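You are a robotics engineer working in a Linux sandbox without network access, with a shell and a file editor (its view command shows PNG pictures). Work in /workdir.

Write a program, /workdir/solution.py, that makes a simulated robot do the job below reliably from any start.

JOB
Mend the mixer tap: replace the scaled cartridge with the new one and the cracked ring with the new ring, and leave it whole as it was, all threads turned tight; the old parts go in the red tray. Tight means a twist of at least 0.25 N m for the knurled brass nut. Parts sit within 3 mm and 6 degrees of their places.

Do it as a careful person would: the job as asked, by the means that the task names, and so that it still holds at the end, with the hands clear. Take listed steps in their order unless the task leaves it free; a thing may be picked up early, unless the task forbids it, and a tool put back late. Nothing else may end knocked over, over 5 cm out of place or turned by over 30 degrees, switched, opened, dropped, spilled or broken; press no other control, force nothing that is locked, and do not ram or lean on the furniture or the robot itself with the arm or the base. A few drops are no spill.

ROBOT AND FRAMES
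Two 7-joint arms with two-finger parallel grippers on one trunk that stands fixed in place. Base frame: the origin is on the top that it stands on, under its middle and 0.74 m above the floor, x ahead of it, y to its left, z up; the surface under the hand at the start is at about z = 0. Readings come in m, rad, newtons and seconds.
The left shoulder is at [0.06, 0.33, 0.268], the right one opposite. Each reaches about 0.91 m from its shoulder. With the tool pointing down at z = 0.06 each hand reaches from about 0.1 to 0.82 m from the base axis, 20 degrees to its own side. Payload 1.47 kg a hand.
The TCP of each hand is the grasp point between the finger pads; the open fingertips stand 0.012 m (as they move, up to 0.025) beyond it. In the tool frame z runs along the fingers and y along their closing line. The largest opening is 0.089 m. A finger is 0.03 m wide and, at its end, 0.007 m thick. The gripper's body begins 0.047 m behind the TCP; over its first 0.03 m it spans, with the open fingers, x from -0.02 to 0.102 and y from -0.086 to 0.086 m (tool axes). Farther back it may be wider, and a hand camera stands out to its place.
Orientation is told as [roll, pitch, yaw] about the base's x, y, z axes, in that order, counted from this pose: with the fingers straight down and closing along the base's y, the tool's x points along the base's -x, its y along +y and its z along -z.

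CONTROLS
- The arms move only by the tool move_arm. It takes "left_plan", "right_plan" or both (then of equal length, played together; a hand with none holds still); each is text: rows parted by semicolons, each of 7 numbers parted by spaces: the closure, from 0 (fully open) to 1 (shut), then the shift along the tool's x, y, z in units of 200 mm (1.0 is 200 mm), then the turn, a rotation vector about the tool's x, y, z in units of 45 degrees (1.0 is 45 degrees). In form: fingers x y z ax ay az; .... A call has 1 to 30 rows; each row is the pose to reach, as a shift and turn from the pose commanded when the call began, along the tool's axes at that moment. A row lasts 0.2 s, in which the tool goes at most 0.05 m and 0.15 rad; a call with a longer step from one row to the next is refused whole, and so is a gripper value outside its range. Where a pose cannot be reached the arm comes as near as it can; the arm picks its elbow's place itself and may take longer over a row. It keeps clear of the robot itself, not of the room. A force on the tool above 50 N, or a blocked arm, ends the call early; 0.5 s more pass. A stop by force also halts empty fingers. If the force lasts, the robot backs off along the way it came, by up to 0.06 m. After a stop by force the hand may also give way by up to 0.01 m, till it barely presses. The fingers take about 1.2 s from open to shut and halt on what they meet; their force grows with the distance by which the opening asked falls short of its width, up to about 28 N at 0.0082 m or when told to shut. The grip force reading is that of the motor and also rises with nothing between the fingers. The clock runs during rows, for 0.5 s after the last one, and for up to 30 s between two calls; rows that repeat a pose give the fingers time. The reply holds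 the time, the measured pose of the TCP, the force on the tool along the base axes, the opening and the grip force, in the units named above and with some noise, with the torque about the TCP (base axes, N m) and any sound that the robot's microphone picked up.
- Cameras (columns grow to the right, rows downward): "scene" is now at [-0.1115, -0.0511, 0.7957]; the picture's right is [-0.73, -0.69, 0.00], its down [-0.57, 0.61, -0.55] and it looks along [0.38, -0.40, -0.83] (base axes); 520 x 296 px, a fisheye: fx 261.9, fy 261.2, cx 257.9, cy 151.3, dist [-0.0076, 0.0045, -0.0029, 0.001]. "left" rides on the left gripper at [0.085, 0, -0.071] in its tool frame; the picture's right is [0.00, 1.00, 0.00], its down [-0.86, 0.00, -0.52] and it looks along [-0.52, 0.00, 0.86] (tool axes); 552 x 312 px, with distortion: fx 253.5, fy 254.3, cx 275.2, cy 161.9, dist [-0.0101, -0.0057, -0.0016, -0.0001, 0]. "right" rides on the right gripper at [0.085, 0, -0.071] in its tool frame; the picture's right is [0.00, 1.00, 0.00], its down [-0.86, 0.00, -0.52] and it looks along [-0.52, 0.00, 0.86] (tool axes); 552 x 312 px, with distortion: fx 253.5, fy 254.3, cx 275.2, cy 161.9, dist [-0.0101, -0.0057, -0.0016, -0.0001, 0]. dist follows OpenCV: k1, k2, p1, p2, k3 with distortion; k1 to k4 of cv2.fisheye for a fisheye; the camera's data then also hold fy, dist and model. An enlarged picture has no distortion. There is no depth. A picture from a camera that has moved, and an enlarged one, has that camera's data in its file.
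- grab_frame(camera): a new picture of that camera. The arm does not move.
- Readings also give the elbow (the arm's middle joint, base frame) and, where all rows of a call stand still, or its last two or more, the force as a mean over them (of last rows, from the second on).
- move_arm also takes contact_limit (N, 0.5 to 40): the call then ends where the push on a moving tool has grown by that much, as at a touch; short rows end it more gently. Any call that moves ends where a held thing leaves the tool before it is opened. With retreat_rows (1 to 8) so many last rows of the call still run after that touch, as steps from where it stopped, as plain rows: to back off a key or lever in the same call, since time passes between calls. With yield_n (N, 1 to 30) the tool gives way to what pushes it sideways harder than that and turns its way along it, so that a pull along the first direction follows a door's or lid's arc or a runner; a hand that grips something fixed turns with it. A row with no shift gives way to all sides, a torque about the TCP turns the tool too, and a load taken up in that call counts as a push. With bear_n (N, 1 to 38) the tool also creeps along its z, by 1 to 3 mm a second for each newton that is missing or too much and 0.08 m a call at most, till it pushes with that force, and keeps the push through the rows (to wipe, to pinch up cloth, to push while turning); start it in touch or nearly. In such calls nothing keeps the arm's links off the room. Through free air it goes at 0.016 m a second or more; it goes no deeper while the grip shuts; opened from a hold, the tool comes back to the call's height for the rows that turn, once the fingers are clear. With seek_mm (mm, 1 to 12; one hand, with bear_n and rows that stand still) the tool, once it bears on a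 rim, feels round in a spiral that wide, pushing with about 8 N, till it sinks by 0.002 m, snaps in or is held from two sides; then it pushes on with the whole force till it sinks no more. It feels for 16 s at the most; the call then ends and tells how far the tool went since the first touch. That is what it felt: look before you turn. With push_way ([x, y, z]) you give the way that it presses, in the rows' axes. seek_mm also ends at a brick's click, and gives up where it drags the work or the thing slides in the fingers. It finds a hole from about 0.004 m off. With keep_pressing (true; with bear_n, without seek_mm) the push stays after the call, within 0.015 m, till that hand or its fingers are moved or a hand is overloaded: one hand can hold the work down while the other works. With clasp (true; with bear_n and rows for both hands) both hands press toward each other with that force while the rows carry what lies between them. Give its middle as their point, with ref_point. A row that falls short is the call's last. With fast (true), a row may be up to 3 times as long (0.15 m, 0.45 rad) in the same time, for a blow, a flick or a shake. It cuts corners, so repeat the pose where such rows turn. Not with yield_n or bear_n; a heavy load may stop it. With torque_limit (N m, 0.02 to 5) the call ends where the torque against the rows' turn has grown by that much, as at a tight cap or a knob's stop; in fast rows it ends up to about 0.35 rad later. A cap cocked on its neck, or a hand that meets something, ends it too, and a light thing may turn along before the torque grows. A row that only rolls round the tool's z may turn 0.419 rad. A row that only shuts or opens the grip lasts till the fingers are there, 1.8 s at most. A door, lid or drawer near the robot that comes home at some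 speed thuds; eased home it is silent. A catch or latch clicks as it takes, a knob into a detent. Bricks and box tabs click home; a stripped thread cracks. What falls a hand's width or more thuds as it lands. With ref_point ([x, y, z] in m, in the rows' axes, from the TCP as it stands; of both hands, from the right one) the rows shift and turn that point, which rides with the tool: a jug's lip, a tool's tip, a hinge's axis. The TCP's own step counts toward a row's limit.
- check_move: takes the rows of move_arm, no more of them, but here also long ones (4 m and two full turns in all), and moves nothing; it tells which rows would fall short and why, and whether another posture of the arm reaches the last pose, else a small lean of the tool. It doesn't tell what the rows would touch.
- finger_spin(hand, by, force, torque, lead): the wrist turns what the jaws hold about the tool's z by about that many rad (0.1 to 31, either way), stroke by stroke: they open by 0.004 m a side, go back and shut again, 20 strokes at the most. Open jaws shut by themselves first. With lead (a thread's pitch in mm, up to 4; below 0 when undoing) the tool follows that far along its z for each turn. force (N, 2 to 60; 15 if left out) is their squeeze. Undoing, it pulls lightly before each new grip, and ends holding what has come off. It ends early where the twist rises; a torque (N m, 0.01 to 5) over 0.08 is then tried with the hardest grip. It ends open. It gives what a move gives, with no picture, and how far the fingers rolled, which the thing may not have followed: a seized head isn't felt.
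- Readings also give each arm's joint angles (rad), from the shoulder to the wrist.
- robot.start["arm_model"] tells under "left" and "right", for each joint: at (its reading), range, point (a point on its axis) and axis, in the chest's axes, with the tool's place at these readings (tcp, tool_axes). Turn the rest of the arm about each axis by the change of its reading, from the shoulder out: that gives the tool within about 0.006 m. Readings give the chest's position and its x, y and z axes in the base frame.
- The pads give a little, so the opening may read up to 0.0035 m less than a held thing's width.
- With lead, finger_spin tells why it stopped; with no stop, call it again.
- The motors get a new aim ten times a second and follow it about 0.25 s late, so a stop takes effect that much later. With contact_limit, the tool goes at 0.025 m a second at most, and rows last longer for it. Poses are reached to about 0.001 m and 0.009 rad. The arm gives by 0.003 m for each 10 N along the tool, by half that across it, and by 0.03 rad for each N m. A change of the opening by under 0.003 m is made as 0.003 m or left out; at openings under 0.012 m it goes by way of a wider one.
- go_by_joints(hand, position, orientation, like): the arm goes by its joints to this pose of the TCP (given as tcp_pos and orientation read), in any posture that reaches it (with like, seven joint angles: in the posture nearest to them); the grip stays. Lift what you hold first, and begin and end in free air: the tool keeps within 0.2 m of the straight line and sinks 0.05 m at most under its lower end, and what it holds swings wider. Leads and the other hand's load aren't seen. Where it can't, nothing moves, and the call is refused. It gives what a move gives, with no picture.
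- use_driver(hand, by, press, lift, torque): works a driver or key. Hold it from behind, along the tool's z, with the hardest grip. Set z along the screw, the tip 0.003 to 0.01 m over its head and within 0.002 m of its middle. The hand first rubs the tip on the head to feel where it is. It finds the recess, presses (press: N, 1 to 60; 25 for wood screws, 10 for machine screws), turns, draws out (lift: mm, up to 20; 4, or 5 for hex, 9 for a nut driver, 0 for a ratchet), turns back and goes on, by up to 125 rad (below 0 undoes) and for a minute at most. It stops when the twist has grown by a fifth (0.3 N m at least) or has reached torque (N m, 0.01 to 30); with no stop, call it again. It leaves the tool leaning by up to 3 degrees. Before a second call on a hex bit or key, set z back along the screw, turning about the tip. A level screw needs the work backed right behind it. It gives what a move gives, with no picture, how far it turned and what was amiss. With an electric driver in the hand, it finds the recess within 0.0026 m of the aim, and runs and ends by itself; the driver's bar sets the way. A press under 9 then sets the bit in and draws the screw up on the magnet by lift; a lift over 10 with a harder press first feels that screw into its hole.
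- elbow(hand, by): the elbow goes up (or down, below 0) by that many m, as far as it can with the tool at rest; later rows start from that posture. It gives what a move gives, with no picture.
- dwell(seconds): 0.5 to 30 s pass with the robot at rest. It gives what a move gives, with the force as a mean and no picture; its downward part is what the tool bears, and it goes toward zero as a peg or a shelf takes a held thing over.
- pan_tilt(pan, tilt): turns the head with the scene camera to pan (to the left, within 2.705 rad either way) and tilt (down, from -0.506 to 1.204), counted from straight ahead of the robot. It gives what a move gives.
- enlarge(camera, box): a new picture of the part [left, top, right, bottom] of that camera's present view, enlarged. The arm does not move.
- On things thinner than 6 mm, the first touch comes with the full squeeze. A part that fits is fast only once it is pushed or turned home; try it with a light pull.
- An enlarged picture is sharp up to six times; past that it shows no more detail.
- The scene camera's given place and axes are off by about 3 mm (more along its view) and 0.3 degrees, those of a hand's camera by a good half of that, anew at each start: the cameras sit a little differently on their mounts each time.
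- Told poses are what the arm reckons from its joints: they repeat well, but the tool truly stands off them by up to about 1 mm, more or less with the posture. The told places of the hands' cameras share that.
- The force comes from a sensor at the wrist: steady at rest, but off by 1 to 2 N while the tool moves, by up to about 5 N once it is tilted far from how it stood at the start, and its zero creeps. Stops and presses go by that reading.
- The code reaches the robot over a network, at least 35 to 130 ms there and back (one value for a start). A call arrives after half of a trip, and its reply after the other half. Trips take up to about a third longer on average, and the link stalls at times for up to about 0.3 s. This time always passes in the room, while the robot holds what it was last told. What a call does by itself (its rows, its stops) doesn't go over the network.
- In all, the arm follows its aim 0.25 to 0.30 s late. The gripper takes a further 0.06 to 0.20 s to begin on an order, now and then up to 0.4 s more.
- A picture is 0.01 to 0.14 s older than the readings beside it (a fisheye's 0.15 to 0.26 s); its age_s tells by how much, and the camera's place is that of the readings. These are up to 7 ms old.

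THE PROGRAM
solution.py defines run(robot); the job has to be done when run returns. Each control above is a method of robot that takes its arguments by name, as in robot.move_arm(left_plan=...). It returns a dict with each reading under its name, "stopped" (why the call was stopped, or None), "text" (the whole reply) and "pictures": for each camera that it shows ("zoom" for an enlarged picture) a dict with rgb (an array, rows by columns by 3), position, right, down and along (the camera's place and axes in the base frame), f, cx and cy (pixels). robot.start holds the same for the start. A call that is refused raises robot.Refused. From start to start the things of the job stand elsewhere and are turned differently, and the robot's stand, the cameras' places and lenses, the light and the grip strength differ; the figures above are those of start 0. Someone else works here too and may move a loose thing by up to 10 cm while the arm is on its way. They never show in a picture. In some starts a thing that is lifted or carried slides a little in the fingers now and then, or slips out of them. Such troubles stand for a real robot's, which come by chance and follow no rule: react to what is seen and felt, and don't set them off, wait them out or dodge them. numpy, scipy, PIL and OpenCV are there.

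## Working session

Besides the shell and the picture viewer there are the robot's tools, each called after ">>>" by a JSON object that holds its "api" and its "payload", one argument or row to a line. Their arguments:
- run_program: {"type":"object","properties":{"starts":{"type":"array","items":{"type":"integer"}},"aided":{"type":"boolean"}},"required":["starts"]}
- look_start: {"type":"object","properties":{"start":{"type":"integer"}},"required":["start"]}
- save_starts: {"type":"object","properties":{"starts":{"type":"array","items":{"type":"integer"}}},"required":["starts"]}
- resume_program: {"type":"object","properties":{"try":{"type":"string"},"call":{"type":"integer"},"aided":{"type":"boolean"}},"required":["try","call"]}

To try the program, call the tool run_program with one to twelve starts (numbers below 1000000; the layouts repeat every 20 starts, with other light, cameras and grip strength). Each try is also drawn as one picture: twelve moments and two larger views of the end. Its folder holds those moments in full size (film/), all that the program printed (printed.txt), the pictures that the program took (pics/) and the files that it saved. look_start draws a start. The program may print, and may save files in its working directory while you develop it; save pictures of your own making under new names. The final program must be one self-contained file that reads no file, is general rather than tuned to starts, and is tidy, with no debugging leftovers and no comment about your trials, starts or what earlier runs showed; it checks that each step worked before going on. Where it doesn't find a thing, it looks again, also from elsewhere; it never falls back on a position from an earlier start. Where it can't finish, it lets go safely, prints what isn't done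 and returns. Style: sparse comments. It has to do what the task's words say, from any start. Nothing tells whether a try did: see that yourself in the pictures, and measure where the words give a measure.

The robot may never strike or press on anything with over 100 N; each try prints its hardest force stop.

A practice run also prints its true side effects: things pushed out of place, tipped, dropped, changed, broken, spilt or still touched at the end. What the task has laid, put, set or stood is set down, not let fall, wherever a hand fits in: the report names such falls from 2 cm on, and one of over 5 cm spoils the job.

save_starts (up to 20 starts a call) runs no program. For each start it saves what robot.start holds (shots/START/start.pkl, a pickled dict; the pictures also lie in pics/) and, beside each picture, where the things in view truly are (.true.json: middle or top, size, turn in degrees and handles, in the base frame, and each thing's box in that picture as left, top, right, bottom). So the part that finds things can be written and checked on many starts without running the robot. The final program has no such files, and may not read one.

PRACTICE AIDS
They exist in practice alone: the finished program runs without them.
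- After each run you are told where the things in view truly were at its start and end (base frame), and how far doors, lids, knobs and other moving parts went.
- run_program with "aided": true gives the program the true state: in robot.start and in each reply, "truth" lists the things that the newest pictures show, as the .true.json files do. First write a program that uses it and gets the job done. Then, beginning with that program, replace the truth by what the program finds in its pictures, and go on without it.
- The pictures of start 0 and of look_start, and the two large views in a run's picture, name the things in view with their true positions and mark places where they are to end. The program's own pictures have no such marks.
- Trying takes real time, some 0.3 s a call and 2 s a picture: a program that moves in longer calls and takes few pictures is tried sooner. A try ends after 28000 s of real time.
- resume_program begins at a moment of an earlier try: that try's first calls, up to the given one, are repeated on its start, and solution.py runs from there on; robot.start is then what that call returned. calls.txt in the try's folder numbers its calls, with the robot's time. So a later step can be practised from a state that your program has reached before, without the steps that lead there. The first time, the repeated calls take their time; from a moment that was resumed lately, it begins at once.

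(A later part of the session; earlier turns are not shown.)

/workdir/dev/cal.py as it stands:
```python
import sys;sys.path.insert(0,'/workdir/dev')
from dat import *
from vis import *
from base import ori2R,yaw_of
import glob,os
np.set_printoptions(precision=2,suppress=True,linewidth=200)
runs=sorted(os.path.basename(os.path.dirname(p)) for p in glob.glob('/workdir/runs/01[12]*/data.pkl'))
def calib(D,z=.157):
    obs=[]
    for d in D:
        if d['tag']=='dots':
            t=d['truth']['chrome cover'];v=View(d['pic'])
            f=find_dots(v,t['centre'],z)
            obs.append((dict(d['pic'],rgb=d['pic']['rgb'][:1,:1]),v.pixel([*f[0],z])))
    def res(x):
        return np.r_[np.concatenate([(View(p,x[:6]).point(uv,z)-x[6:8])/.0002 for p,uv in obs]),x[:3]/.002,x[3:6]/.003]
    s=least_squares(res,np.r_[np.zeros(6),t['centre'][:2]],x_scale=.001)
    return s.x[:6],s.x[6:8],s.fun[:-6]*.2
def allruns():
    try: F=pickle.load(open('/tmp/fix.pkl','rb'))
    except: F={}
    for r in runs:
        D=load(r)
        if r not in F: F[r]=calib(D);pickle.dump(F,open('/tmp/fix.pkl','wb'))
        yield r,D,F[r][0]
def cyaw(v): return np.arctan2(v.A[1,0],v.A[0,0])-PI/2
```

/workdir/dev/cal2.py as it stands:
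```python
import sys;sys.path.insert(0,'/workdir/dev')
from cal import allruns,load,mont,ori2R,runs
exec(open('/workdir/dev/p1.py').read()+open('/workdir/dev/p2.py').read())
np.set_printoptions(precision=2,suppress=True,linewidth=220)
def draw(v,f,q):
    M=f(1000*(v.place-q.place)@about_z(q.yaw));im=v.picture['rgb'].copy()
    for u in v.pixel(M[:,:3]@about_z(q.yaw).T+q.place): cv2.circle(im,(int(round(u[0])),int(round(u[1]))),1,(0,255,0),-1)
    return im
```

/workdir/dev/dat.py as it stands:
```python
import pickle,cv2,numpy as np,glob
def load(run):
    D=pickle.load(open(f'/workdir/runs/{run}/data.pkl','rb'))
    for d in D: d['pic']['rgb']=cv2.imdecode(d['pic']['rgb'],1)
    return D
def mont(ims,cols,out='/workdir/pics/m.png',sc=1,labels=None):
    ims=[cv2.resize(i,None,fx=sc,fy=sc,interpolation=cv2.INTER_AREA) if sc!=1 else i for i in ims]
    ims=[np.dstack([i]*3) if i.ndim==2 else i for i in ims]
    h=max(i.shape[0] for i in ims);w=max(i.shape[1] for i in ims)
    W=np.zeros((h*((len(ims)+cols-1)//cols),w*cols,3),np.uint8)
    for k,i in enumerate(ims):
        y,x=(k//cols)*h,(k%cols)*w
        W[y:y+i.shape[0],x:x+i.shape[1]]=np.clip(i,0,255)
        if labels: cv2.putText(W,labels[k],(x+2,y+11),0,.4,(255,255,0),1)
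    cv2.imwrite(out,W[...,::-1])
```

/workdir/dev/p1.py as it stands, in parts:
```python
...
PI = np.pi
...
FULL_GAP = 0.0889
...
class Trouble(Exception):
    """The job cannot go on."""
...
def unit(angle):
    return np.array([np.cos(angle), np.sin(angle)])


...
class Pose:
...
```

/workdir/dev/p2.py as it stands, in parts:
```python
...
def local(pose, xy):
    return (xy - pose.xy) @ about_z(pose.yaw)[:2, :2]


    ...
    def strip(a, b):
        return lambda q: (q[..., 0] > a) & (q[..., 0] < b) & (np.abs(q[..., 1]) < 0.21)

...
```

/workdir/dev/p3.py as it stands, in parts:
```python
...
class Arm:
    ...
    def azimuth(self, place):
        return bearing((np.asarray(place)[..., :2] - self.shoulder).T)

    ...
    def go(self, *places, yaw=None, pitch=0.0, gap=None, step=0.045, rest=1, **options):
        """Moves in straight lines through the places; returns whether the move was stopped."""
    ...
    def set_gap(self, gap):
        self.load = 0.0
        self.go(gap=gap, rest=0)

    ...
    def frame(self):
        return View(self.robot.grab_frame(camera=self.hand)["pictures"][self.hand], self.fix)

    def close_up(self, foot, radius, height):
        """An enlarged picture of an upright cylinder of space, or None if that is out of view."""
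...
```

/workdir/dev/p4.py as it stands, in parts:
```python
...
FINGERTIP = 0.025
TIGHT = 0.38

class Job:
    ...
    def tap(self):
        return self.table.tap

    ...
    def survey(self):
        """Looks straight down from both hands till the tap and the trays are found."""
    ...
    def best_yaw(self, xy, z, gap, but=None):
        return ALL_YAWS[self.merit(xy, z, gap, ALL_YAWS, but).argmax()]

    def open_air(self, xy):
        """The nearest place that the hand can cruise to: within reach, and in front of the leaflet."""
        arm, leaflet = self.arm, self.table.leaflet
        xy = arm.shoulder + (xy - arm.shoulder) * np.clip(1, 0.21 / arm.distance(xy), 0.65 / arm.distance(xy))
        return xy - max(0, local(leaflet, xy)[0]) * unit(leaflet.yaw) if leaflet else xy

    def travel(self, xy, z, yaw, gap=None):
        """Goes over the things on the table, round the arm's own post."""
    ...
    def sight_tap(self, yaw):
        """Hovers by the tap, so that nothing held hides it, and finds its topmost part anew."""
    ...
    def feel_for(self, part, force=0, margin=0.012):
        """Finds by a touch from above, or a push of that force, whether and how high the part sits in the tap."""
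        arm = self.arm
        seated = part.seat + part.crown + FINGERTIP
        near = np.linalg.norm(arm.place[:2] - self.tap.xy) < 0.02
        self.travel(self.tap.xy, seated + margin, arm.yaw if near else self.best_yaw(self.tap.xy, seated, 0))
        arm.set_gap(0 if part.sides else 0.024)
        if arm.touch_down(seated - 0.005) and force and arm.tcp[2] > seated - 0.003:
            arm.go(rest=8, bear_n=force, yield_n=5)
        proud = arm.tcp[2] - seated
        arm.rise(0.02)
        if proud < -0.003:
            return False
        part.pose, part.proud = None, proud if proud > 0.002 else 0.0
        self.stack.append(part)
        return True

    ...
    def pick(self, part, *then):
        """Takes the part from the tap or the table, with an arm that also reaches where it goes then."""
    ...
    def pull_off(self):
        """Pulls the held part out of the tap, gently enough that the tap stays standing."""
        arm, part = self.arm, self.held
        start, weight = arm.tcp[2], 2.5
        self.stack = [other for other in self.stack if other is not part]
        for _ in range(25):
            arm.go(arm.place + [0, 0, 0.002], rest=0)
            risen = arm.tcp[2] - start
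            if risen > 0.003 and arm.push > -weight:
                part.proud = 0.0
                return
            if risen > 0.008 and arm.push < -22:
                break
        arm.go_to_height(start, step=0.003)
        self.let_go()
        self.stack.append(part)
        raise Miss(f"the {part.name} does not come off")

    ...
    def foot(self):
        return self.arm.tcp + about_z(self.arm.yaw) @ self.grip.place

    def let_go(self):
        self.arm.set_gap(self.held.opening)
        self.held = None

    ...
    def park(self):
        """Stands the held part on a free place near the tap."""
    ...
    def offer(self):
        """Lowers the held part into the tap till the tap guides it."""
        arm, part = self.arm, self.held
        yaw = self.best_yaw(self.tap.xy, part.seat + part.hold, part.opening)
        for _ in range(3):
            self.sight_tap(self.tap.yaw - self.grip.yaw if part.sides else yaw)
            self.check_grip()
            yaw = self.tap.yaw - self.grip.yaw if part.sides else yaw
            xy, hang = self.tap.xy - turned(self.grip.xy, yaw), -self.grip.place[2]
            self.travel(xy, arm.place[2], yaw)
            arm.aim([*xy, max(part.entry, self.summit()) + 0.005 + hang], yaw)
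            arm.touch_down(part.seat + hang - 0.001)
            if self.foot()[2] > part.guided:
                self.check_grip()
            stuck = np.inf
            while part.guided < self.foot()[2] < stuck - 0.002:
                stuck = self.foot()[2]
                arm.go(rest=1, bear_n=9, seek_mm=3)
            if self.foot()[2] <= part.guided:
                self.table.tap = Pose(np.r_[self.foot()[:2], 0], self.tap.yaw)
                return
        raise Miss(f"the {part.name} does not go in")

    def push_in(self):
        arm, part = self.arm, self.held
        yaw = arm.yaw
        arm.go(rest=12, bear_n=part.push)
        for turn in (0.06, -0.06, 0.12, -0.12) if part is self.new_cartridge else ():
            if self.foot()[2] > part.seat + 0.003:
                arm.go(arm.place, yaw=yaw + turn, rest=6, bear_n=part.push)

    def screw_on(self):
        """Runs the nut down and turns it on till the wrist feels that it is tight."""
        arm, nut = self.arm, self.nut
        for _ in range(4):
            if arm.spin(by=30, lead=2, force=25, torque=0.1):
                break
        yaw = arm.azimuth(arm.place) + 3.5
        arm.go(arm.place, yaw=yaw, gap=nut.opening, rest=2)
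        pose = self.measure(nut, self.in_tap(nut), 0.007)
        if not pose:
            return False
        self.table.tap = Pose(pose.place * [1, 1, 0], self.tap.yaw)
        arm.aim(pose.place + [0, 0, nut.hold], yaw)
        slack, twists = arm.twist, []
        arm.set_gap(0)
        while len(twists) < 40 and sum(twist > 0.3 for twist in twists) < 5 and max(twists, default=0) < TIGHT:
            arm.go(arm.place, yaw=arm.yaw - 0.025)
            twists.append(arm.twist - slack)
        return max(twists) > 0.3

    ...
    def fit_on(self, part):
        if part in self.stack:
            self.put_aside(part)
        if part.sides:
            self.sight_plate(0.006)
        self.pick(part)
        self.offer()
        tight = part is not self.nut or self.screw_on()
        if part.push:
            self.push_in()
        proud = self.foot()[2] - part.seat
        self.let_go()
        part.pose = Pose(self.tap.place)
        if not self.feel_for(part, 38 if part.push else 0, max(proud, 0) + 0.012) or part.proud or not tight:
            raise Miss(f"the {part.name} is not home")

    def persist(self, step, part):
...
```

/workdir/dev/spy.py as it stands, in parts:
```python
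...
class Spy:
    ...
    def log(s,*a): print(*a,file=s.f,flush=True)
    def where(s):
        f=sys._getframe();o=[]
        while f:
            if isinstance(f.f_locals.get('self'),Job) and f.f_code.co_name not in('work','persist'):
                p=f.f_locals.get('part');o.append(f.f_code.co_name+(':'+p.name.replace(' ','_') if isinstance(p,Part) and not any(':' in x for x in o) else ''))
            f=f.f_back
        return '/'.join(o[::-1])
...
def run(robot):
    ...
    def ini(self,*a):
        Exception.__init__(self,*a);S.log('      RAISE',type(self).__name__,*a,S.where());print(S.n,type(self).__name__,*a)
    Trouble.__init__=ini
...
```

```bash
cd /workdir && cat > dev/slides.py <<'E'
import sys,re,glob
sys.path.insert(0,'/workdir/dev')
from dat import *
H={'lever':('chrome lever',.028),'cover':('chrome cover',.032),'nut':('knurled brass nut',.028),'cracked_ring':('cracked ring',.026),'new_ring':('new ring',.026),'scaled_cartridge':('scaled cartridge',.071),'new_cartridge':('new cartridge',.071)}
for pat in sys.argv[1:]:
  for r in sorted(glob.glob('/workdir/runs/%s_*'%pat)):
    try: D=pickle.load(open(r+'/data.pkl','rb'))
    except Exception: continue
    o=[]
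    for d in D:
        if 'check_grip' in d['tag']:
            n=d['tag'].split(':')[1].split('/')[0]
            if n not in H or H[n][0] not in d['truth']: continue
            t=d['truth'][H[n][0]];z=d['read'][d['hand']+'_tcp_pos'][2]
            o.append('%s%+.0f/%d'%(n[:2]+n.split('_')[-1][:1],1e3*(z-t['foot_top_z'][0]-H[n][1]),t['tilt']))
    print(r.split('/')[-1],' '.join(o),'|',' ; '.join(l.strip()[6:70] for l in open(r+'/log.txt') if 'RAISE Slipped' in l))
E
python3 dev/slides.py 014 015 016 017
```

```text
014_start1  | 
014_start10  | 
014_start13  | 
014_start17  | 
014_start4  | 
014_start8  | 
015_start1 lel+0/0 coc+0/0 nun-1/1 crr+0/0 scc-0/0 nec+0/0 ner+1/0 | 
015_start13  | 
015_start4 lel+1/0 coc+0/0 | 
015_start8 lel-0/0 coc-0/1 nun+0/1 crr+1/0 scc+5/0 nec+0/0 ner-0/0 nun-1/0 coc+7/1 | 
016_start1 lel+1/0 coc+1/0 nun+0/1 crr+0/0 scc-0/0 nec+1/0 ner-4/0 ner-4/0 nun+0/0 coc-0/0 coc+1/3 coc+1/1 coc+1/1 coc+3/5 coc+3/5 coc-0/0 coc+0/0 lel-0/0 | 
016_start10 lel+0/0 coc+0/0 nun+15/1 crr+3/0 scc+1/1 nec+1/0 ner-1/0 nun-0/0 coc+1/0 coc+1/0 lel+5/3 | Slipped it slipped out of the fingers put_aside/park/set_down:nu
016_start13 lel+1/0 coc-0/0 nun+1/1 crr-0/0 scc+4/1 nec+16/1 ner-1/0 ner-1/2 nun+0/0 nun+3/0 nun+3/0 nun-0/0 coc+0/0 coc+2/3 coc-1/0 coc+0/0 coc+1/1 coc+1/1 coc-0/0 coc+1/0 coc+0/0 coc+1/0 coc+1/1 | 
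016_start17 lel+0/1 coc+1/0 nun+1/1 crr+0/0 scc+6/1 nec-1/0 ner-1/0 ner-1/0 nun-0/0 coc-1/0 coc-1/0 coc+1/2 coc+0/0 coc+2/3 coc-0/0 coc-1/0 coc+1/4 coc+0/0 coc-0/1 coc+1/0 coc+0/1 | 
016_start4 lel+0/0 coc+1/0 nun+0/0 crr+0/0 scc+0/0 nec-0/0 ner-1/0 nun+1/0 coc+1/0 coc+1/0 coc+1/0 coc+0/1 coc+4/9 coc+5/12 coc+7/16 coc+7/17 coc+13/20 coc+24/41 coc+1/0 lel-1/0 | 
017_start20 lel+1/0 coc+0/0 nun-1/1 crr+1/0 scc+0/4 nec-0/0 nec+0/0 nec-0/1 ner-1/0 ner+0/2 nun+0/0 coc+0/0 coc+0/1 lel+0/0 lel+0/0 | 
017_start21 lel-0/0 coc-0/0 nun+1/0 crr+0/0 scc-1/0 nec+1/0 ner-1/0 nun+1/0 coc+0/0 lel+1/1 | 
017_start22 lel-1/0 coc+1/0 nun+1/1 crr-0/0 scc+1/0 nec-0/0 ner-1/0 nun-0/1 coc+1/0 lel-0/0 lel+0/1 | 
017_start23 lel-0/0 coc-0/0 nun+2/1 crr+0/0 scc+0/1 nec+1/0 ner-1/0 nun-1/0 coc-1/0 coc-1/0 lel+1/0 | 
017_start24 lel+3/2 coc-1/0 nun-0/0 crr-0/0 scc-0/0 nec+1/0 ner-1/0 nun-1/1 coc+0/0 lel+0/0 | 
017_start25 lel-0/0 coc-0/0 nun+7/0 crr+0/0 scc-0/0 nec-0/1 ner-1/0 nun+0/0 coc+0/0 lel+1/1 | 
017_start26 lel+1/0 coc-0/0 nun+1/1 crr+0/0 scc+0/0 nec-0/0 ner-1/1 nun-0/0 coc+0/0 coc+0/0 lel-0/0 lel-0/1 | 
017_start27 lel+6/4 coc+0/0 nun+3/0 crr+1/0 scc+0/0 nec+1/0 ner-0/0 nun-0/0 coc+0/0 lel+0/0 lel+1/0 | 
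017_start28 lel-0/0 coc-1/0 nun+0/1 crr-0/0 scc+1/0 nec+0/0 ner+0/0 nun+0/1 coc-1/0 lel-1/0 | 
017_start29 lel+1/0 coc-0/0 nun+1/1 crr+1/0 scc+0/0 nec+0/1 ner+0/0 nun-0/0 coc+1/0 lel-1/0 | 
017_start30 lel+0/0 coc+0/0 nun-0/1 crr-0/0 scc+0/0 nec-0/0 ner-1/0 nun+1/0 coc+1/0 coc+1/5 lel+0/0 | 
017_start31 lel+1/0 coc-0/0 nun+5/1 crr-2/0 scc-0/0 nec+0/1 ner-1/0 ner-1/0 nun+6/0 coc-0/0 lel+1/0 lel+1/0 | 
```

```bash
cd /workdir && grep -n "screw_on" runs/017_start24/log.txt | cut -c1-60 | head; cp solution.py /tmp/sol017.py; cat > solution.py <<'E'
def run(robot):
    h='right'
    for k in range(6):
        r=robot.move_arm(right_plan='1 0 0 0 0 0 0')
        print('one',r[h+'_moment'],r[h+'_contact_force'])
    for k in range(4):
        r=robot.move_arm(right_plan=';'.join(['1 0 0 0 0 0 0']*4))
        print('four',r[h+'_moment'],r[h+'_contact_force'])
    print([ (k,v) for k,v in r.items() if 'mean' in k], [l for l in r['text'].split('\n') if 'mean' in l])
    for k in range(2):
        r=robot.dwell(seconds=1)
        print('dwell',r[h+'_moment'],r[h+'_contact_force'])
    def nut(r):
        r=robot.grab_frame(camera=h)
        return [(t['name'][:5],t['yaw']) for t in r['truth'] if 'nut' in t['name'] or 'body' in t['name']]
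    print(nut(r))
    for k in range(22):
        r=robot.move_arm(right_plan=';'.join(['1 0 0 0 0 0 -0.015']*3))
        print('undo',r[h+'_moment'][2],r[h+'_orientation'][2],nut(r) if k%3==2 else '')
E
```

```text
336:217 463.6 fit_on:nut/screw_on r finger_spin {'by': 30, '
340:218 467.6 fit_on:nut/screw_on r   [0.2573, -0.1362, 0.12
341:219 pic 60 fit_on/screw_on/measure:nut zoom
343:220 468.8 fit_on:nut/screw_on r   [0.2574, -0.1362, 0.12
344:221 470.7 fit_on:nut/screw_on r   [0.2577, -0.1363, 0.12
345:222 471.8 fit_on:nut/screw_on r   [0.2577, -0.1363, 0.12
346:223 472.8 fit_on:nut/screw_on r   [0.2577, -0.1364, 0.12
347:224 473.8 fit_on:nut/screw_on r   [0.2577, -0.1363, 0.12
348:225 474.8 fit_on:nut/screw_on r   [0.2577, -0.1362, 0.12
349:226 475.8 fit_on:nut/screw_on r   [0.2577, -0.1362, 0.12
```

>>> {"api": "resume_program", "payload": {
  "try": "runs/017_start24",
  "call": 226,
  "aided": true
}}

```text
start 24: the program ran to its end; ended at 516 s after 42 calls; force stops 0; side effects: mixer nut is still touched; picture: runs/018_start24/film.png
truly, at the start (base frame, m): mixer tap body middle [0.23, -0.192, 0.054], turned -116.0 degrees; new cartridge middle [0.261, 0.148, 0.037], turned -86.0 degrees; new ring middle [0.268, 0.078, 0.008], turned -86.0 degrees; chrome cover middle [0.257, -0.137, 0.113], turned -116.0 degrees; chrome lever middle [0.242, -0.168, 0.147], turned -116.0 degrees; leaflet middle [0.473, -0.22, 0.133], turned -85.0 degrees; red tray middle [0.247, -0.453, 0.013], turned -101.0 degrees; parts tray middle [0.265, 0.113, 0.006], turned -86.0 degrees
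truly, at the end (base frame, m): mixer tap body middle [0.23, -0.193, 0.054], turned -116.0 degrees; new cartridge middle [0.256, -0.136, 0.111], turned -116.0 degrees; new ring middle [0.257, -0.137, 0.116], turned -103.0 degrees; knurled brass nut middle [0.257, -0.137, 0.111], turned -120.0 degrees; chrome cover middle [0.116, 0.132, 0.018], turned 4.0 degrees; chrome lever middle [0.111, 0.065, 0.014], turned 150.0 degrees; scaled cartridge middle [0.252, -0.408, 0.037], turned 180.0 degrees; cracked ring middle [0.243, -0.46, 0.008], turned 97.0 degrees; scrap tray top [0.247, -0.453, 0.004], turned -101.0 degrees; leaflet middle [0.473, -0.22, 0.133], turned -85.0 degrees; parts tray middle [0.265, 0.113, 0.006], turned -86.0 degrees; red tray middle [0.247, -0.453, 0.013], turned -101.0 degrees; red towel middle [0.349, 0.49, 0.023], its own corners [[0.388, 0.52, 0.006], [0.394, 0.607, 0.015], [0.361, 0.477, 0.056], [0.271, 0.373, 0.001]], 20% lying open
one [0.05, 0.14, 0.32] [0.9, -0.5, 1.1]
one [0.08, 0.08, 0.35] [0.9, -0.7, 0.9]
one [0.05, 0.03, 0.32] [0.7, -0.5, 0.7]
one [0.06, 0.1, 0.28] [0.9, -0.4, 0.8]
one [0.06, 0.07, 0.26] [1.0, -0.5, 0.8]
one [0.01, 0.15, 0.21] [1.2, -0.4, 0.9]
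four [0.09, 0.14, 0.22] [1.1, -0.4, 0.6]
four [0.07, 0.08, 0.22] [1.0, -0.4, 0.6]
four [0.05, 0.06, 0.2] [0.9, -0.3, 0.8]
four [0.07, 0.06, 0.19] [0.8, -0.5, 0.7]
[('left_mean force', [0.15, 0.14, -0.14]), ('right_mean force', [0.83, -0.43, 0.9])] ['left_mean force: [0.15, 0.14, -0.14]', 'right_mean force: [0.83, -0.43, 0.9]']
dwell [0.04, 0.17, 0.17] [0.9, -0.3, 1.2]
dwell [0.07, 0.03, 0.23] [0.8, -0.4, 0.8]
[('mixer', -116.0), ('knurl', -135.0)]
undo -0.22 -2.131 
undo -0.3 -2.122 
undo -0.24 -2.11 [('mixer', -116.0), ('knurl', -134.0)]
undo -0.21 -2.096 
undo -0.16 -2.082 
undo -0.1 -2.067 [('mixer', -116.0), ('knurl', -131.0)]
undo -0.11 -2.053 
undo -0.06 -2.042 
undo -0.06 -2.03 [('mixer', -116.0), ('knurl', -129.0)]
undo -0.06 -2.018 
undo -0.03 -2.011 
undo -0.04 -1.993 [('mixer', -116.0), ('knurl', -127.0)]
undo -0.02 -1.986 
undo -0.02 -1.97 
undo -0.02 -1.962 [('mixer', -116.0), ('knurl', -125.0)]
undo 0.0 -1.949 
undo -0.01 -1.939 
undo -0.02 -1.923 [('mixer', -116.0), ('knurl', -123.0)]
undo 0.01 -1.915 
undo 0.02 -1.899 
undo -0.03 -1.89 [('mixer', -116.0), ('knurl', -121.0)]
undo 0.02 -1.88
```

```bash
cd /workdir && python3 - <<'E'
def sub(f,a,b,n=1):
    s=open(f).read();assert s.count(a)>=1,(f,a);open(f,'w').write(s.replace(a,b) if n==0 else s.replace(a,b,n))
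sub('dev/p4.py','TIGHT = 0.38','TIGHT = 0.5')
sub('dev/p4.py','sum(twist > 0.3 for twist in twists) < 5','sum(twist > 0.36 for twist in twists) < 6')
sub('dev/p4.py','max(twists) > 0.3','max(twists) > 0.33')
sub('dev/p4.py','arm.go(rest=12, bear_n=part.push)','arm.go(rest=12, bear_n=part.push, yield_n=3)')
sub('dev/p4.py','rest=6, bear_n=part.push)','rest=6, bear_n=part.push, yield_n=3)')
sub('dev/p4.py','rest=8, bear_n=force, yield_n=5)','rest=8, bear_n=force, yield_n=3)')
sub('dev/p4.py','''        proud = self.foot()[2] - part.seat
        self.let_go()''','''        self.let_go()''')
sub('dev/p4.py','max(proud, 0) + 0.012) or','part.guided - part.seat + 0.005) or')
sub('dev/p4.py','''        for _ in range(3):
            self.sight_tap(self.tap.yaw - self''','''        for _ in range(2):
            self.sight_tap(self.tap.yaw - self''')
E
cat > dev/dropper.py <<'E'

NAMES={'lever':'chrome lever','cover':'chrome cover','nut':'knurled brass nut'}
class Dropper:
    """opens the fingers after a given number of carrying rows and reports it like a slip"""
    def __init__(s,job,S):
        s.job=job;s.S=S;s.left=None;s.r=S._r;S._r=s;s.start=s.r.start;s.Refused=s.r.Refused
    def __getattr__(s,n): return getattr(s.r,n)
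    def move_arm(s,**kw):
        job=s.job;key=[k for k in kw if k.endswith('plan')][0]
        if s.left is None or not job.held or not job.arm.load or len(kw)>1 or 'pull_off' in s.S.where(): return s.r.move_arm(**kw)
        rows=kw[key].split(';')
        if len(rows)<=s.left: s.left-=len(rows);return s.r.move_arm(**kw)
        k=s.left;s.left=None
        rows=(rows+[rows[-1]]*3)[:min(30,k+3)]
        c='%.4f '%max(0,1-(job.held.width+0.014)/FULL_GAP)
        rows=[r if i<k-1 else c+r.split(' ',1)[1] for i,r in enumerate(rows)]
        s.r.move_arm(**{key:';'.join(rows)})
        r=dict(s.r.move_arm(**{key:c+'0 0 0 0 0 0;'+c+'0 0 0 0 0 0'}));r['stopped']='the held thing left the tool';s.S.log('      TESTDROP',job.held.name,k)
        return r
def seed_of(S): return int(S.start['pictures']['left']['rgb'].astype(np.int64).sum())
E
cat > dev/t3.py <<'E'
def tweak(job,S):
    D=Dropper(job,S);rng=np.random.default_rng(seed_of(S))
    def truth(part): return S.T.get(NAMES.get(part.name,part.name))
    def work():
        job.survey()
        for part in (job.new_cartridge,job.new_ring): job.persist(job.find_spare,part)
        for part in (job.new_cartridge,job.new_ring,job.lever,job.cover,job.nut,job.old_ring,job.old_cartridge):
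            for k in range(3):
                src='tap' if part in job.stack else 'table'
                try:
                    job.pick(part);D.left=int(rng.integers(1,13))
                    if src=='tap': job.park()
                    else:
                        job.sight_tap(job.best_yaw(job.tap.xy,0.2,0.05));D.left=None;job.park()
                    D.left=None;continue
                except Slipped: pass
                except Miss:
                    if part in job.stack or job.held: return
                    break
                arm=job.arm;at=arm.tcp;job.held=None;arm.set_gap(FULL_GAP);S.T.pop(NAMES.get(part.name,part.name),None)
                for a in (PI,PI/2,-PI/2):
                    yaw=arm.azimuth(at)+a;job.travel(job.open_air(at[:2]),0.235,yaw,FULL_GAP);arm.frame();t=truth(part)
                    if t:
                        arm.close_up(np.r_[t['centre'][:2],t['foot_top_z'][0]],0.06 if part is job.lever else 0.04,0.04);break
                else: S.grab_frame(camera='scene');t=truth(part)
                if not t: print(part.name,src,'unseen');break
                c=np.array(t['centre']);rel=local(job.tap,c[:2])
                line='%s %s at%s z%.0f -> away %.0f tilt %d z %s rel%s'%(part.name,src,np.round(local(job.tap,at[:2])*1e3).astype(int),at[2]*1e3,1e3*np.linalg.norm(c[:2]-at[:2]),t['tilt'],t['foot_top_z'],np.round(rel*1e3).astype(int))
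                S.log('      LANDED',line)
                if t['foot_top_z'][0]>0.06:
                    if np.linalg.norm(rel)<0.045 and t['tilt']<8 and job.feel_for(part,margin=0.06) and src=='tap': continue
                    return
                yaw=np.radians(t['yaw']);xy=c[:2]-(0.0355*unit(yaw) if part is job.lever else 0)
                part.pose=Pose(np.r_[xy,t['foot_top_z'][0]],yaw,1.0)
                if t['tilt']>4 or t['foot_top_z'][0]>0.008: break
    job.work=work
    Trouble.quiet=True
E
sed -i "s/;print(S.n,type(self).__name__,\*a)/;getattr(Trouble,'quiet',0) or print(S.n,type(self).__name__,*a)/" dev/spy.py; dev/mk dev/dropper.py dev/t3.py
```

```text
(no output)
```

>>> {"api": "run_program", "payload": {
  "starts": [32,33,34,35,36,37,38,39],
  "aided": true
}}

```text
start 32: the program ran to its end; ended at 510 s after 174 calls; force stops 0; side effects: none; picture: runs/019_start32/film.png
truly, at the start (base frame, m): mixer tap body middle [0.265, 0.087, 0.054], turned -73.0 degrees; new cartridge middle [0.351, 0.38, 0.037], turned -97.0 degrees; new ring middle [0.344, 0.311, 0.008], turned -97.0 degrees; chrome cover middle [0.246, 0.146, 0.113], turned -73.0 degrees; chrome lever middle [0.257, 0.113, 0.147], turned -73.0 degrees; scrap tray top [0.371, -0.178, 0.004], turned -70.0 degrees; red tray middle [0.371, -0.178, 0.013], turned -70.0 degrees; leaflet middle [0.57, 0.156, 0.133], turned -87.0 degrees; parts tray middle [0.348, 0.345, 0.006], turned -97.0 degrees
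truly, at the end (base frame, m): mixer tap body middle [0.27, 0.091, 0.054], turned -58.0 degrees; new cartridge middle [0.281, 0.256, 0.015], turned 59.0 degrees; new ring middle [0.175, 0.097, 0.004], turned -71.0 degrees; knurled brass nut middle [0.237, 0.143, 0.117], turned 42.0 degrees; chrome cover middle [0.347, 0.102, 0.03], turned -91.0 degrees; chrome lever middle [0.204, 0.122, 0.03], turned -62.0 degrees; scaled cartridge middle [0.236, 0.142, 0.111], turned -58.0 degrees; cracked ring middle [0.238, 0.143, 0.116], turned -59.0 degrees; scrap tray top [0.371, -0.178, 0.004], turned -70.0 degrees; parts tray middle [0.348, 0.346, 0.006], turned -97.0 degrees; leaflet middle [0.57, 0.156, 0.133], turned -87.0 degrees; red tray middle [0.371, -0.178, 0.013], turned -70.0 degrees
finished
real 680 sim 509.5 calls 168

start 33: the program ran to its end; ended at 491 s after 280 calls; force stops 0; side effects: none; picture: runs/019_start33/film.png
truly, at the start (base frame, m): mixer tap body middle [0.339, 0.012, 0.054], turned -140.0 degrees; new cartridge middle [0.384, 0.347, 0.037], turned -79.0 degrees; new ring middle [0.399, 0.279, 0.008], turned -79.0 degrees; chrome cover middle [0.386, 0.051, 0.113], turned -140.0 degrees; chrome lever middle [0.359, 0.029, 0.147], turned -140.0 degrees; scrap tray top [0.396, -0.224, 0.004], turned -90.0 degrees; leaflet middle [0.588, 0.079, 0.133], turned -87.0 degrees; red tray middle [0.396, -0.224, 0.013], turned -90.0 degrees; parts tray middle [0.393, 0.313, 0.006], turned -79.0 degrees
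truly, at the end (base frame, m): 
cover tap unseen
nut tap unseen
cracked ring tap unseen
scaled cartridge tap unseen
finished
real 557 sim 491.2 calls 271

start 34: the program ran to its end; ended at 431 s after 254 calls; force stops 0; side effects: mixer old cartridge was dropped, not set down; picture: runs/019_start34/film.png
truly, at the start (base frame, m): mixer tap body middle [0.334, -0.38, 0.054], turned -127.0 degrees; new cartridge middle [0.333, -0.027, 0.037], turned -80.0 degrees; new ring middle [0.346, -0.095, 0.008], turned -80.0 degrees; chrome cover middle [0.371, -0.33, 0.113], turned -127.0 degrees; chrome lever middle [0.35, -0.358, 0.147], turned -127.0 degrees; scrap tray top [0.342, -0.647, 0.004], turned -92.0 degrees; leaflet middle [0.587, -0.374, 0.133], turned -91.0 degrees; parts tray middle [0.34, -0.061, 0.006], turned -80.0 degrees; red tray middle [0.342, -0.647, 0.013], turned -92.0 degrees
truly, at the end (base frame, m): 
new ring table unseen
lever table unseen
cover tap unseen
nut tap unseen
cracked ring tap unseen
scaled cartridge tap unseen
finished
real 499 sim 431.2 calls 246

start 35: the program ran to its end; ended at 397 s after 244 calls; force stops 0; side effects: mixer old cartridge was dropped, not set down; picture: runs/019_start35/film.png
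truly, at the start (base frame, m): mixer tap body middle [0.309, -0.033, 0.054], turned -95.0 degrees; new cartridge middle [0.383, 0.297, 0.037], turned -100.0 degrees; new ring middle [0.373, 0.228, 0.008], turned -100.0 degrees; chrome cover middle [0.314, 0.029, 0.113], turned -95.0 degrees; chrome lever middle [0.311, -0.006, 0.147], turned -95.0 degrees; scrap tray top [0.321, -0.312, 0.004], turned -104.0 degrees; leaflet middle [0.525, -0.092, 0.133], turned -91.0 degrees; red tray middle [0.321, -0.312, 0.013], turned -104.0 degrees; parts tray middle [0.378, 0.263, 0.006], turned -100.0 degrees
truly, at the end (base frame, m): mixer tap body middle [0.308, -0.032, 0.054], turned -94.0 degrees; new cartridge middle [0.389, 0.116, 0.014], turned -7.0 degrees; new ring middle [0.379, 0.295, 0.008], turned -100.0 degrees; knurled brass nut middle [0.221, -0.031, 0.013], turned 94.0 degrees; chrome cover middle [0.198, 0.346, 0.018], turned -76.0 degrees; chrome lever middle [0.229, 0.039, 0.014], turned -64.0 degrees; scaled cartridge middle [0.058, -0.037, 0.016], turned 14.0 degrees; cracked ring middle [0.184, 0.098, 0.004], turned 5.0 degrees; scrap tray top [0.321, -0.312, 0.004], turned -104.0 degrees; leaflet middle [0.525, -0.092, 0.133], turned -91.0 degrees; parts tray middle [0.378, 0.263, 0.006], turned -100.0 degrees; red tray middle [0.321, -0.312, 0.013], turned -104.0 degrees
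finished
real 477 sim 396.9 calls 236

start 36: the program ran to its end; ended at 350 s after 204 calls; force stops 0; side effects: mixer nut on the floor; picture: runs/019_start36/film.png
truly, at the start (base frame, m): mixer tap body middle [0.284, -0.314, 0.054], turned -99.0 degrees; new cartridge middle [0.276, 0.068, 0.037], turned -85.0 degrees; new ring middle [0.285, -0.001, 0.008], turned -85.0 degrees; chrome cover middle [0.294, -0.253, 0.113], turned -99.0 degrees; chrome lever middle [0.289, -0.287, 0.147], turned -99.0 degrees; leaflet middle [0.489, -0.208, 0.133], turned -94.0 degrees; red tray middle [0.249, -0.596, 0.013], turned -82.0 degrees; parts tray middle [0.281, 0.034, 0.006], turned -85.0 degrees
truly, at the end (base frame, m): mixer tap body middle [0.283, -0.314, 0.054], turned -98.0 degrees; new cartridge middle [0.289, 0.0, 0.039], turned -83.0 degrees; new ring middle [0.325, 0.01, 0.008], turned -84.0 degrees; chrome cover middle [0.335, -0.164, 0.018], turned -167.0 degrees; chrome lever middle [0.121, -0.274, 0.011], turned 162.0 degrees; scaled cartridge middle [-0.045, -0.082, 0.033], turned -18.0 degrees; cracked ring middle [0.26, -0.126, 0.004], turned -84.0 degrees; scrap tray top [0.249, -0.596, 0.004], turned -82.0 degrees; parts tray middle [0.283, 0.036, 0.006], turned -85.0 degrees; red towel middle [0.399, 0.39, 0.023], its own corners [[0.438, 0.42, 0.006], [0.444, 0.507, 0.015], [0.411, 0.377, 0.056], [0.321, 0.273, 0.001]], 20% lying open
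cover tap unseen
nut tap unseen
cracked ring tap unseen
finished
real 405 sim 350.1 calls 198

start 37: the program ran to its end; ended at 563 s after 270 calls; force stops 0; side effects: mixer old ring was dropped, not set down; mixer old cartridge was dropped, not set down; picture: runs/019_start37/film.png
truly, at the start (base frame, m): mixer tap body middle [0.309, 0.107, 0.054], turned -48.0 degrees; new cartridge middle [0.361, 0.367, 0.037], turned -95.0 degrees; new ring middle [0.356, 0.298, 0.008], turned -95.0 degrees; chrome cover middle [0.267, 0.153, 0.113], turned -48.0 degrees; chrome lever middle [0.291, 0.127, 0.147], turned -48.0 degrees; scrap tray top [0.306, -0.246, 0.004], turned -103.0 degrees; red tray middle [0.306, -0.246, 0.013], turned -103.0 degrees; leaflet middle [0.568, 0.084, 0.133], turned -97.0 degrees; parts tray middle [0.359, 0.332, 0.006], turned -95.0 degrees
truly, at the end (base frame, m): mixer tap body middle [0.309, 0.109, 0.054], turned -44.0 degrees; new cartridge middle [0.202, 0.306, 0.014], turned 154.0 degrees; new ring middle [0.233, 0.12, 0.02], turned -147.0 degrees; knurled brass nut middle [0.239, 0.062, 0.021], turned 173.0 degrees; chrome cover middle [0.414, -0.069, 0.018], turned -117.0 degrees; chrome lever middle [0.207, 0.03, 0.014], turned -30.0 degrees; scaled cartridge middle [0.353, 0.21, 0.014], turned 43.0 degrees; cracked ring middle [0.231, -0.025, 0.004], turned -83.0 degrees; scrap tray top [0.306, -0.246, 0.004], turned -103.0 degrees; leaflet middle [0.568, 0.084, 0.133], turned -97.0 degrees; parts tray middle [0.359, 0.333, 0.006], turned -95.0 degrees
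finished
real 704 sim 562.9 calls 261

start 38: the program ran to its end; ended at 178 s after 152 calls; force stops 0; side effects: none; picture: runs/019_start38/film.png
truly, at the start (base frame, m): mixer tap body middle [0.201, -0.033, 0.054], turned -109.0 degrees; new cartridge middle [0.348, 0.287, 0.037], turned -68.0 degrees; new ring middle [0.375, 0.222, 0.008], turned -68.0 degrees; chrome cover middle [0.221, 0.026, 0.113], turned -109.0 degrees; chrome lever middle [0.209, -0.007, 0.147], turned -109.0 degrees; scrap tray top [0.314, -0.291, 0.004], turned -104.0 degrees; leaflet middle [0.536, -0.145, 0.133], turned -97.0 degrees; red tray middle [0.314, -0.291, 0.013], turned -104.0 degrees; parts tray middle [0.362, 0.255, 0.006], turned -68.0 degrees
truly, at the end (base frame, m): mixer tap body middle [0.2, -0.032, 0.054], turned -109.0 degrees; new cartridge middle [0.071, 0.236, 0.016], turned 121.0 degrees; new ring middle [0.344, -0.023, 0.004], turned -79.0 degrees; knurled brass nut middle [0.22, 0.027, 0.111], turned -109.0 degrees; chrome cover middle [0.223, 0.043, 0.131], turned -117.0 degrees; chrome lever middle [0.299, 0.056, 0.011], turned -51.0 degrees; scrap tray top [0.314, -0.291, 0.004], turned -104.0 degrees; parts tray middle [0.362, 0.255, 0.006], turned -68.0 degrees; leaflet middle [0.536, -0.145, 0.133], turned -97.0 degrees
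finished
real 205 sim 178.3 calls 147

start 39: the program ran to its end; ended at 410 s after 263 calls; force stops 0; side effects: mixer old ring was dropped, not set down; mixer old cartridge was dropped, not set down; picture: runs/019_start39/film.png
truly, at the start (base frame, m): mixer tap body middle [0.375, -0.004, 0.054], turned -81.0 degrees; new cartridge middle [0.401, 0.317, 0.037], turned -107.0 degrees; new ring middle [0.382, 0.25, 0.008], turned -107.0 degrees; chrome cover middle [0.365, 0.057, 0.113], turned -81.0 degrees; chrome lever middle [0.371, 0.022, 0.147], turned -81.0 degrees; scrap tray top [0.352, -0.282, 0.004], turned -96.0 degrees; red tray middle [0.352, -0.282, 0.013], turned -96.0 degrees; leaflet middle [0.588, -0.07, 0.133], turned -88.0 degrees; parts tray middle [0.392, 0.283, 0.006], turned -107.0 degrees
truly, at the end (base frame, m): mixer tap body middle [0.373, -0.002, 0.054], turned -80.0 degrees; new cartridge middle [0.39, 0.342, 0.018], turned 165.0 degrees; new ring middle [0.187, -0.112, 0.004], turned 47.0 degrees; knurled brass nut middle [0.328, 0.159, 0.013], turned 131.0 degrees; chrome cover middle [0.455, 0.105, 0.018], turned 83.0 degrees; chrome lever middle [0.217, 0.093, 0.011], turned -84.0 degrees; scaled cartridge middle [0.165, -0.066, 0.015], turned -145.0 degrees; cracked ring middle [0.315, 0.035, 0.02], turned 158.0 degrees; scrap tray top [0.352, -0.282, 0.004], turned -96.0 degrees; leaflet middle [0.588, -0.07, 0.133], turned -88.0 degrees; red tray middle [0.352, -0.282, 0.013], turned -96.0 degrees; parts tray middle [0.393, 0.284, 0.006], turned -107.0 degrees
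finished
real 486 sim 409.7 calls 254
```

```bash
cd /workdir && grep -h LANDED runs/019_*/log.txt | sed 's/ *LANDED //' | sort | cut -c1-120; echo; grep -n "TESTDROP" -B2 -A8 runs/019_start33/log.txt | sed -n '/cover/,$p' | head -24 | cut -c1-220
```

```text
cover table at[-11  28] z200 -> away 72 tilt 180 z [0.0, 0.036] rel[-32  98]
cover table at[-6 29] z200 -> away 98 tilt 28 z [-0.005, 0.062] rel[80 75]
cover tap at[  9 139] z95 -> away 42 tilt 0 z [0.0, 0.036] rel[ 50 148]
cover tap at[ -41 -130] z60 -> away 263 tilt 0 z [0.0, 0.036] rel[-303 -147]
cover tap at[ 154 -130] z96 -> away 144 tilt 180 z [0.0, 0.036] rel[265 -38]
cover tap at[-123  -72] z60 -> away 191 tilt 0 z [0.0, 0.036] rel[  61 -122]
cover tap at[-130  -18] z201 -> away 115 tilt 41 z [0.097, 0.166] rel[-16  -3]
cracked ring tap at[ -42 -130] z54 -> away 11 tilt 180 z [0.0, 0.008] rel[ -51 -124]
cracked ring tap at[ 171 -111] z200 -> away 68 tilt 180 z [0.0, 0.008] rel[ 110 -144]
cracked ring tap at[ 23 -42] z200 -> away 13 tilt 0 z [0.016, 0.024] rel[ 15 -51]
cracked ring tap at[0 0] z200 -> away 1 tilt 0 z [0.112, 0.12] rel[0 1]
lever table at[ 149 -186] z200 -> away 48 tilt 0 z [0.0, 0.028] rel[ 181 -221]
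lever table at[ 88 -55] z200 -> away 71 tilt 0 z [0.0, 0.028] rel[  45 -113]
lever table at[-31 -39] z196 -> away 31 tilt 0 z [0.016, 0.044] rel[  1 -40]
lever table at[-89 -91] z200 -> away 61 tilt 177 z [-0.006, 0.028] rel[ -53 -140]
lever tap at[  16 -138] z200 -> away 68 tilt 0 z [0.0, 0.028] rel[  78 -109]
lever tap at[ 158 -159] z56 -> away 52 tilt 0 z [0.0, 0.028] rel[ 178 -206]
lever tap at[ 32 130] z56 -> away 26 tilt 0 z [0.0, 0.028] rel[ 58 133]
lever tap at[-115   77] z200 -> away 62 tilt 177 z [-0.006, 0.028] rel[-55  63]
lever tap at[-60 -83] z200 -> away 55 tilt 4 z [0.0, 0.035] rel[ -8 -68]
lever tap at[-62 -28] z200 -> away 177 tilt 177 z [-0.006, 0.028] rel[  47 -168]
lever tap at[-91 -93] z92 -> away 65 tilt 0 z [0.0, 0.028] rel[ -47 -141]
new cartridge table at[  4 -30] z255 -> away 90 tilt 90 z [-0.008, 0.036] rel[  16 -120]
new cartridge table at[ -4 -31] z200 -> away 37 tilt 90 z [0.008, 0.052] rel[ 30 -47]
new cartridge table at[-112  -37] z199 -> away 129 tilt 0 z [0.012, 0.078] rel[-241  -47]
new cartridge table at[-13 -27] z255 -> away 229 tilt 90 z [-0.005, 0.036] rel[-151 -210]
new cartridge table at[-223 -209] z200 -> away 1 tilt 0 z [0.004, 0.07] rel[-222 -209]
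new cartridge table at[-25 -18] z199 -> away 109 tilt 90 z [-0.008, 0.036] rel[-94  66]
new cartridge table at[-250   80] z200 -> away 28 tilt 90 z [-0.004, 0.04] rel[-277   72]
new cartridge table at[-275   44] z200 -> away 1 tilt 0 z [0.004, 0.07] rel[-274   43]
new cartridge table at[-29  -6] z199 -> away 97 tilt 90 z [-0.001, 0.031] rel[-94  66]
new cartridge table at[-30  -1] z256 -> away 139 tilt 90 z [-0.008, 0.036] rel[-157   54]
new cartridge table at[-55  87] z200 -> away 86 tilt 0 z [0.004, 0.07] rel[-81 169]
new ring table at[  6 -29] z212 -> away 55 tilt 0 z [0.0, 0.008] rel[ 25 -81]
new ring table at[ 17 -24] z211 -> away 176 tilt 180 z [0.0, 0.008] rel[  89 -184]
new ring table at[-236   82] z200 -> away 2 tilt 0 z [0.004, 0.012] rel[-238   81]
new ring table at[-30  -2] z200 -> away 125 tilt 0 z [0.0, 0.008] rel[ -17 -126]
new ring table at[-66  20] z200 -> away 48 tilt 0 z [0.0, 0.008] rel[-105   -8]
new ring table at[-9 29] z199 -> away 76 tilt 0 z [0.016, 0.024] rel[  0 -46]
nut table at[  -6 -127] z200 -> away 86 tilt 180 z [0.0, 0.026] rel[ 70 -85]
nut tap at[ 70 -49] z200 -> away 38 tilt 22 z [-0.004, 0.045] rel[ 51 -82]
nut tap at[-1 -1] z200 -> away 1 tilt 0 z [0.104, 0.13] rel[0 0]
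nut tap at[-109  -65] z56 -> away 8 tilt 0 z [0.0, 0.026] rel[-111  -57]
nut tap at[-119  -50] z200 -> away 33 tilt 180 z [0.0, 0.026] rel[-106  -19]
scaled cartridge table at[  41 -112] z201 -> away 116 tilt 90 z [-0.002, 0.032] rel[  91 -216]
scaled cartridge table at[ -4 -30] z202 -> away 237 tilt 90 z [-0.006, 0.038] rel[  92 -246]
scaled cartridge tap at[ 49 113] z200 -> away 32 tilt 90 z [-0.008, 0.036] rel[ 17 105]
scaled cartridge tap at[-86   4] z99 -> away 364 tilt 0 z [0.0, 0.066] rel[-119 -358]

272-177 237.4 park/set_down:cover/travel l   [0.4162, -0.0718, 0.1999] [0.002, 0.004, 2.094] F [0.0, 0.1, -0.2] M [-0.02, 0.0, 0.01] g 0.0532 26
273-      TRUTH chrome cover [0.417, -0.073, 0.186] -158.0 1 [0.168, 0.204]
274:      TESTDROP cover 0
275-178 239.7 park/set_down:cover/travel l   [0.4162, -0.0716, 0.0952] [0.002, 0.004, 2.094] F [-0.1, 0.3, 0.2] M [-0.03, -0.01, 0.01] g 0.068 0
276-      TRUTH chrome cover [0.564, -0.377, 0.018] -80.0 180 [0.0, 0.036]
277-      RAISE Slipped it slipped out of the fingers park/set_down:cover/travel
278-179 240.9  l   [0.4162, -0.0716, 0.0951] [0.002, 0.004, 2.094] F [0.1, 0.4, 0.0] M [-0.04, 0.0, 0.01] g 0.0887 0
279-180 242.8 travel l   [0.4161, -0.0724, 0.2349] [-0.007, 0.0, 2.302] F [0.1, 0.3, 0.1] M [-0.03, 0.0, 0.02] g 0.0887 0
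280-181 pic 60  left
281-182 246.2 travel l   [0.4165, -0.0719, 0.2353] [-0.002, -0.002, 0.726] F [0.4, 0.2, -0.1] M [-0.02, 0.05, 0.01] g 0.0887 0
282-183 247.4 travel l   [0.4164, -0.072, 0.2352] [-0.002, -0.002, 0.73] F [0.3, 0.1, -0.1] M [0.0, 0.04, -0.01] g 0.0887 0
--
301-200 389.2 pick/pull_off:nut l   [0.3845, 0.0545, 0.1421] [0.004, -0.012, -1.154] F [-0.1, -0.1, -0.5] M [0.04, -0.02, 0.0] g 0.046 28
302-201 390.3 park/set_down:nut/travel l   [0.3843, 0.0548, 0.2004] [0.002, -0.01, -1.152] F [0.1, 0.2, -0.6] M [-0.01, 0.02, 0.0] g 0.046 28
303:      TESTDROP nut 3
304-202 393.2 park/set_down:nut/travel l   [0.2224, 0.05, 0.2001] [0.0, -0.007, -1.859] F [0.4, -0.1, 0.1] M [0.04, 0.06, -0.01] g 0.0604 0
305-      RAISE Slipped it slipped out of the fingers park/set_down:nut/travel
306-203 394.5  l   [0.2224, 0.0501, 0.2001] [0.0, -0.007, -1.859] F [0.4, -0.1, 0.1] M [0.03, 0.06, -0.01] g 0.0887 0
307-204 398.8 travel l   [0.2222, 0.0497, 0.2001] [-0.003, 0.0, 2.092] F [0.1, 0.2, 0.3] M [-0.02, 0.01, 0.0] g 0.0887 0
308-205 400.0 travel l   [0.2225, 0.0501, 0.2353] [-0.003, 0.0, 2.094] F [0.4, 0.0, -0.1] M [0.02, 0.06, -0.01] g 0.0887 0
309-206 pic 66  left
310-207 403.2 travel l   [0.2218, 0.0495, 0.2353] [0.0, 0.0, 0.526] F [0.3, 0.2, 0.0] M [0.0, 0.04, 0.01] g 0.0887 0
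311-208 404.4 travel l   [0.2218, 0.0495, 0.2352] [0.0, 0.0, 0.529] F [0.4, 0.3, 0.1] M [-0.02, 0.05, 0.0] g 0.0887 0
--
```

```bash
cd /workdir && cat > dev/landed.py <<'E'
import sys;sys.path.insert(0,'/workdir/dev')
from cal2 import *
import re,glob
NAMES={'lever':'chrome lever','cover':'chrome cover','nut':'knurled brass nut'}
def landings(pat):
    out=[]
    for r in sorted(glob.glob('/workdir/runs/%s_*'%pat)):
        D=load(r.split('/')[-1]);last=None
        for l in open(r+'/log.txt'):
            m=re.match(r'\d+ pic (\d+)\s+(\S*)\s*(\S*)',l)
            if m: last=int(m.group(1))
            if 'LANDED' in l:
                name=re.match(r'\s*LANDED (.*?) (tap|table) at',l).group(1)
                if D[last]['cam']=='zoom': out.append((r[-7:],name,D[last-1],D[last],D[last]['truth'][NAMES.get(name,name)]))
    return out
if __name__=='__main__':
    A=landings('019');A=[a for a in A if a[4]['tilt']>3 or 'ring' in a[1]];A.sort(key=lambda a:a[1])
    ims=[];L=[]
    for r,n,f,z,t in A:
        im=z['pic']['rgb'];k=min(250/im.shape[1],230/im.shape[0]);ims.append(cv2.resize(im,None,fx=k,fy=k,interpolation=cv2.INTER_AREA));L.append('%s %s %d'%(r[-2:],n,t['tilt']))
    mont(ims,6,labels=L);print(len(ims));print(A[0][4])
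E
python3 dev/landed.py
```

```text
31
{'name': 'chrome cover', 'centre': [0.341, 0.093, 0.028], 'size': [0.054, 0.054, 0.036], 'yaw': -100.0, 'tilt': 28, 'foot_top_z': [-0.005, 0.062]}
```

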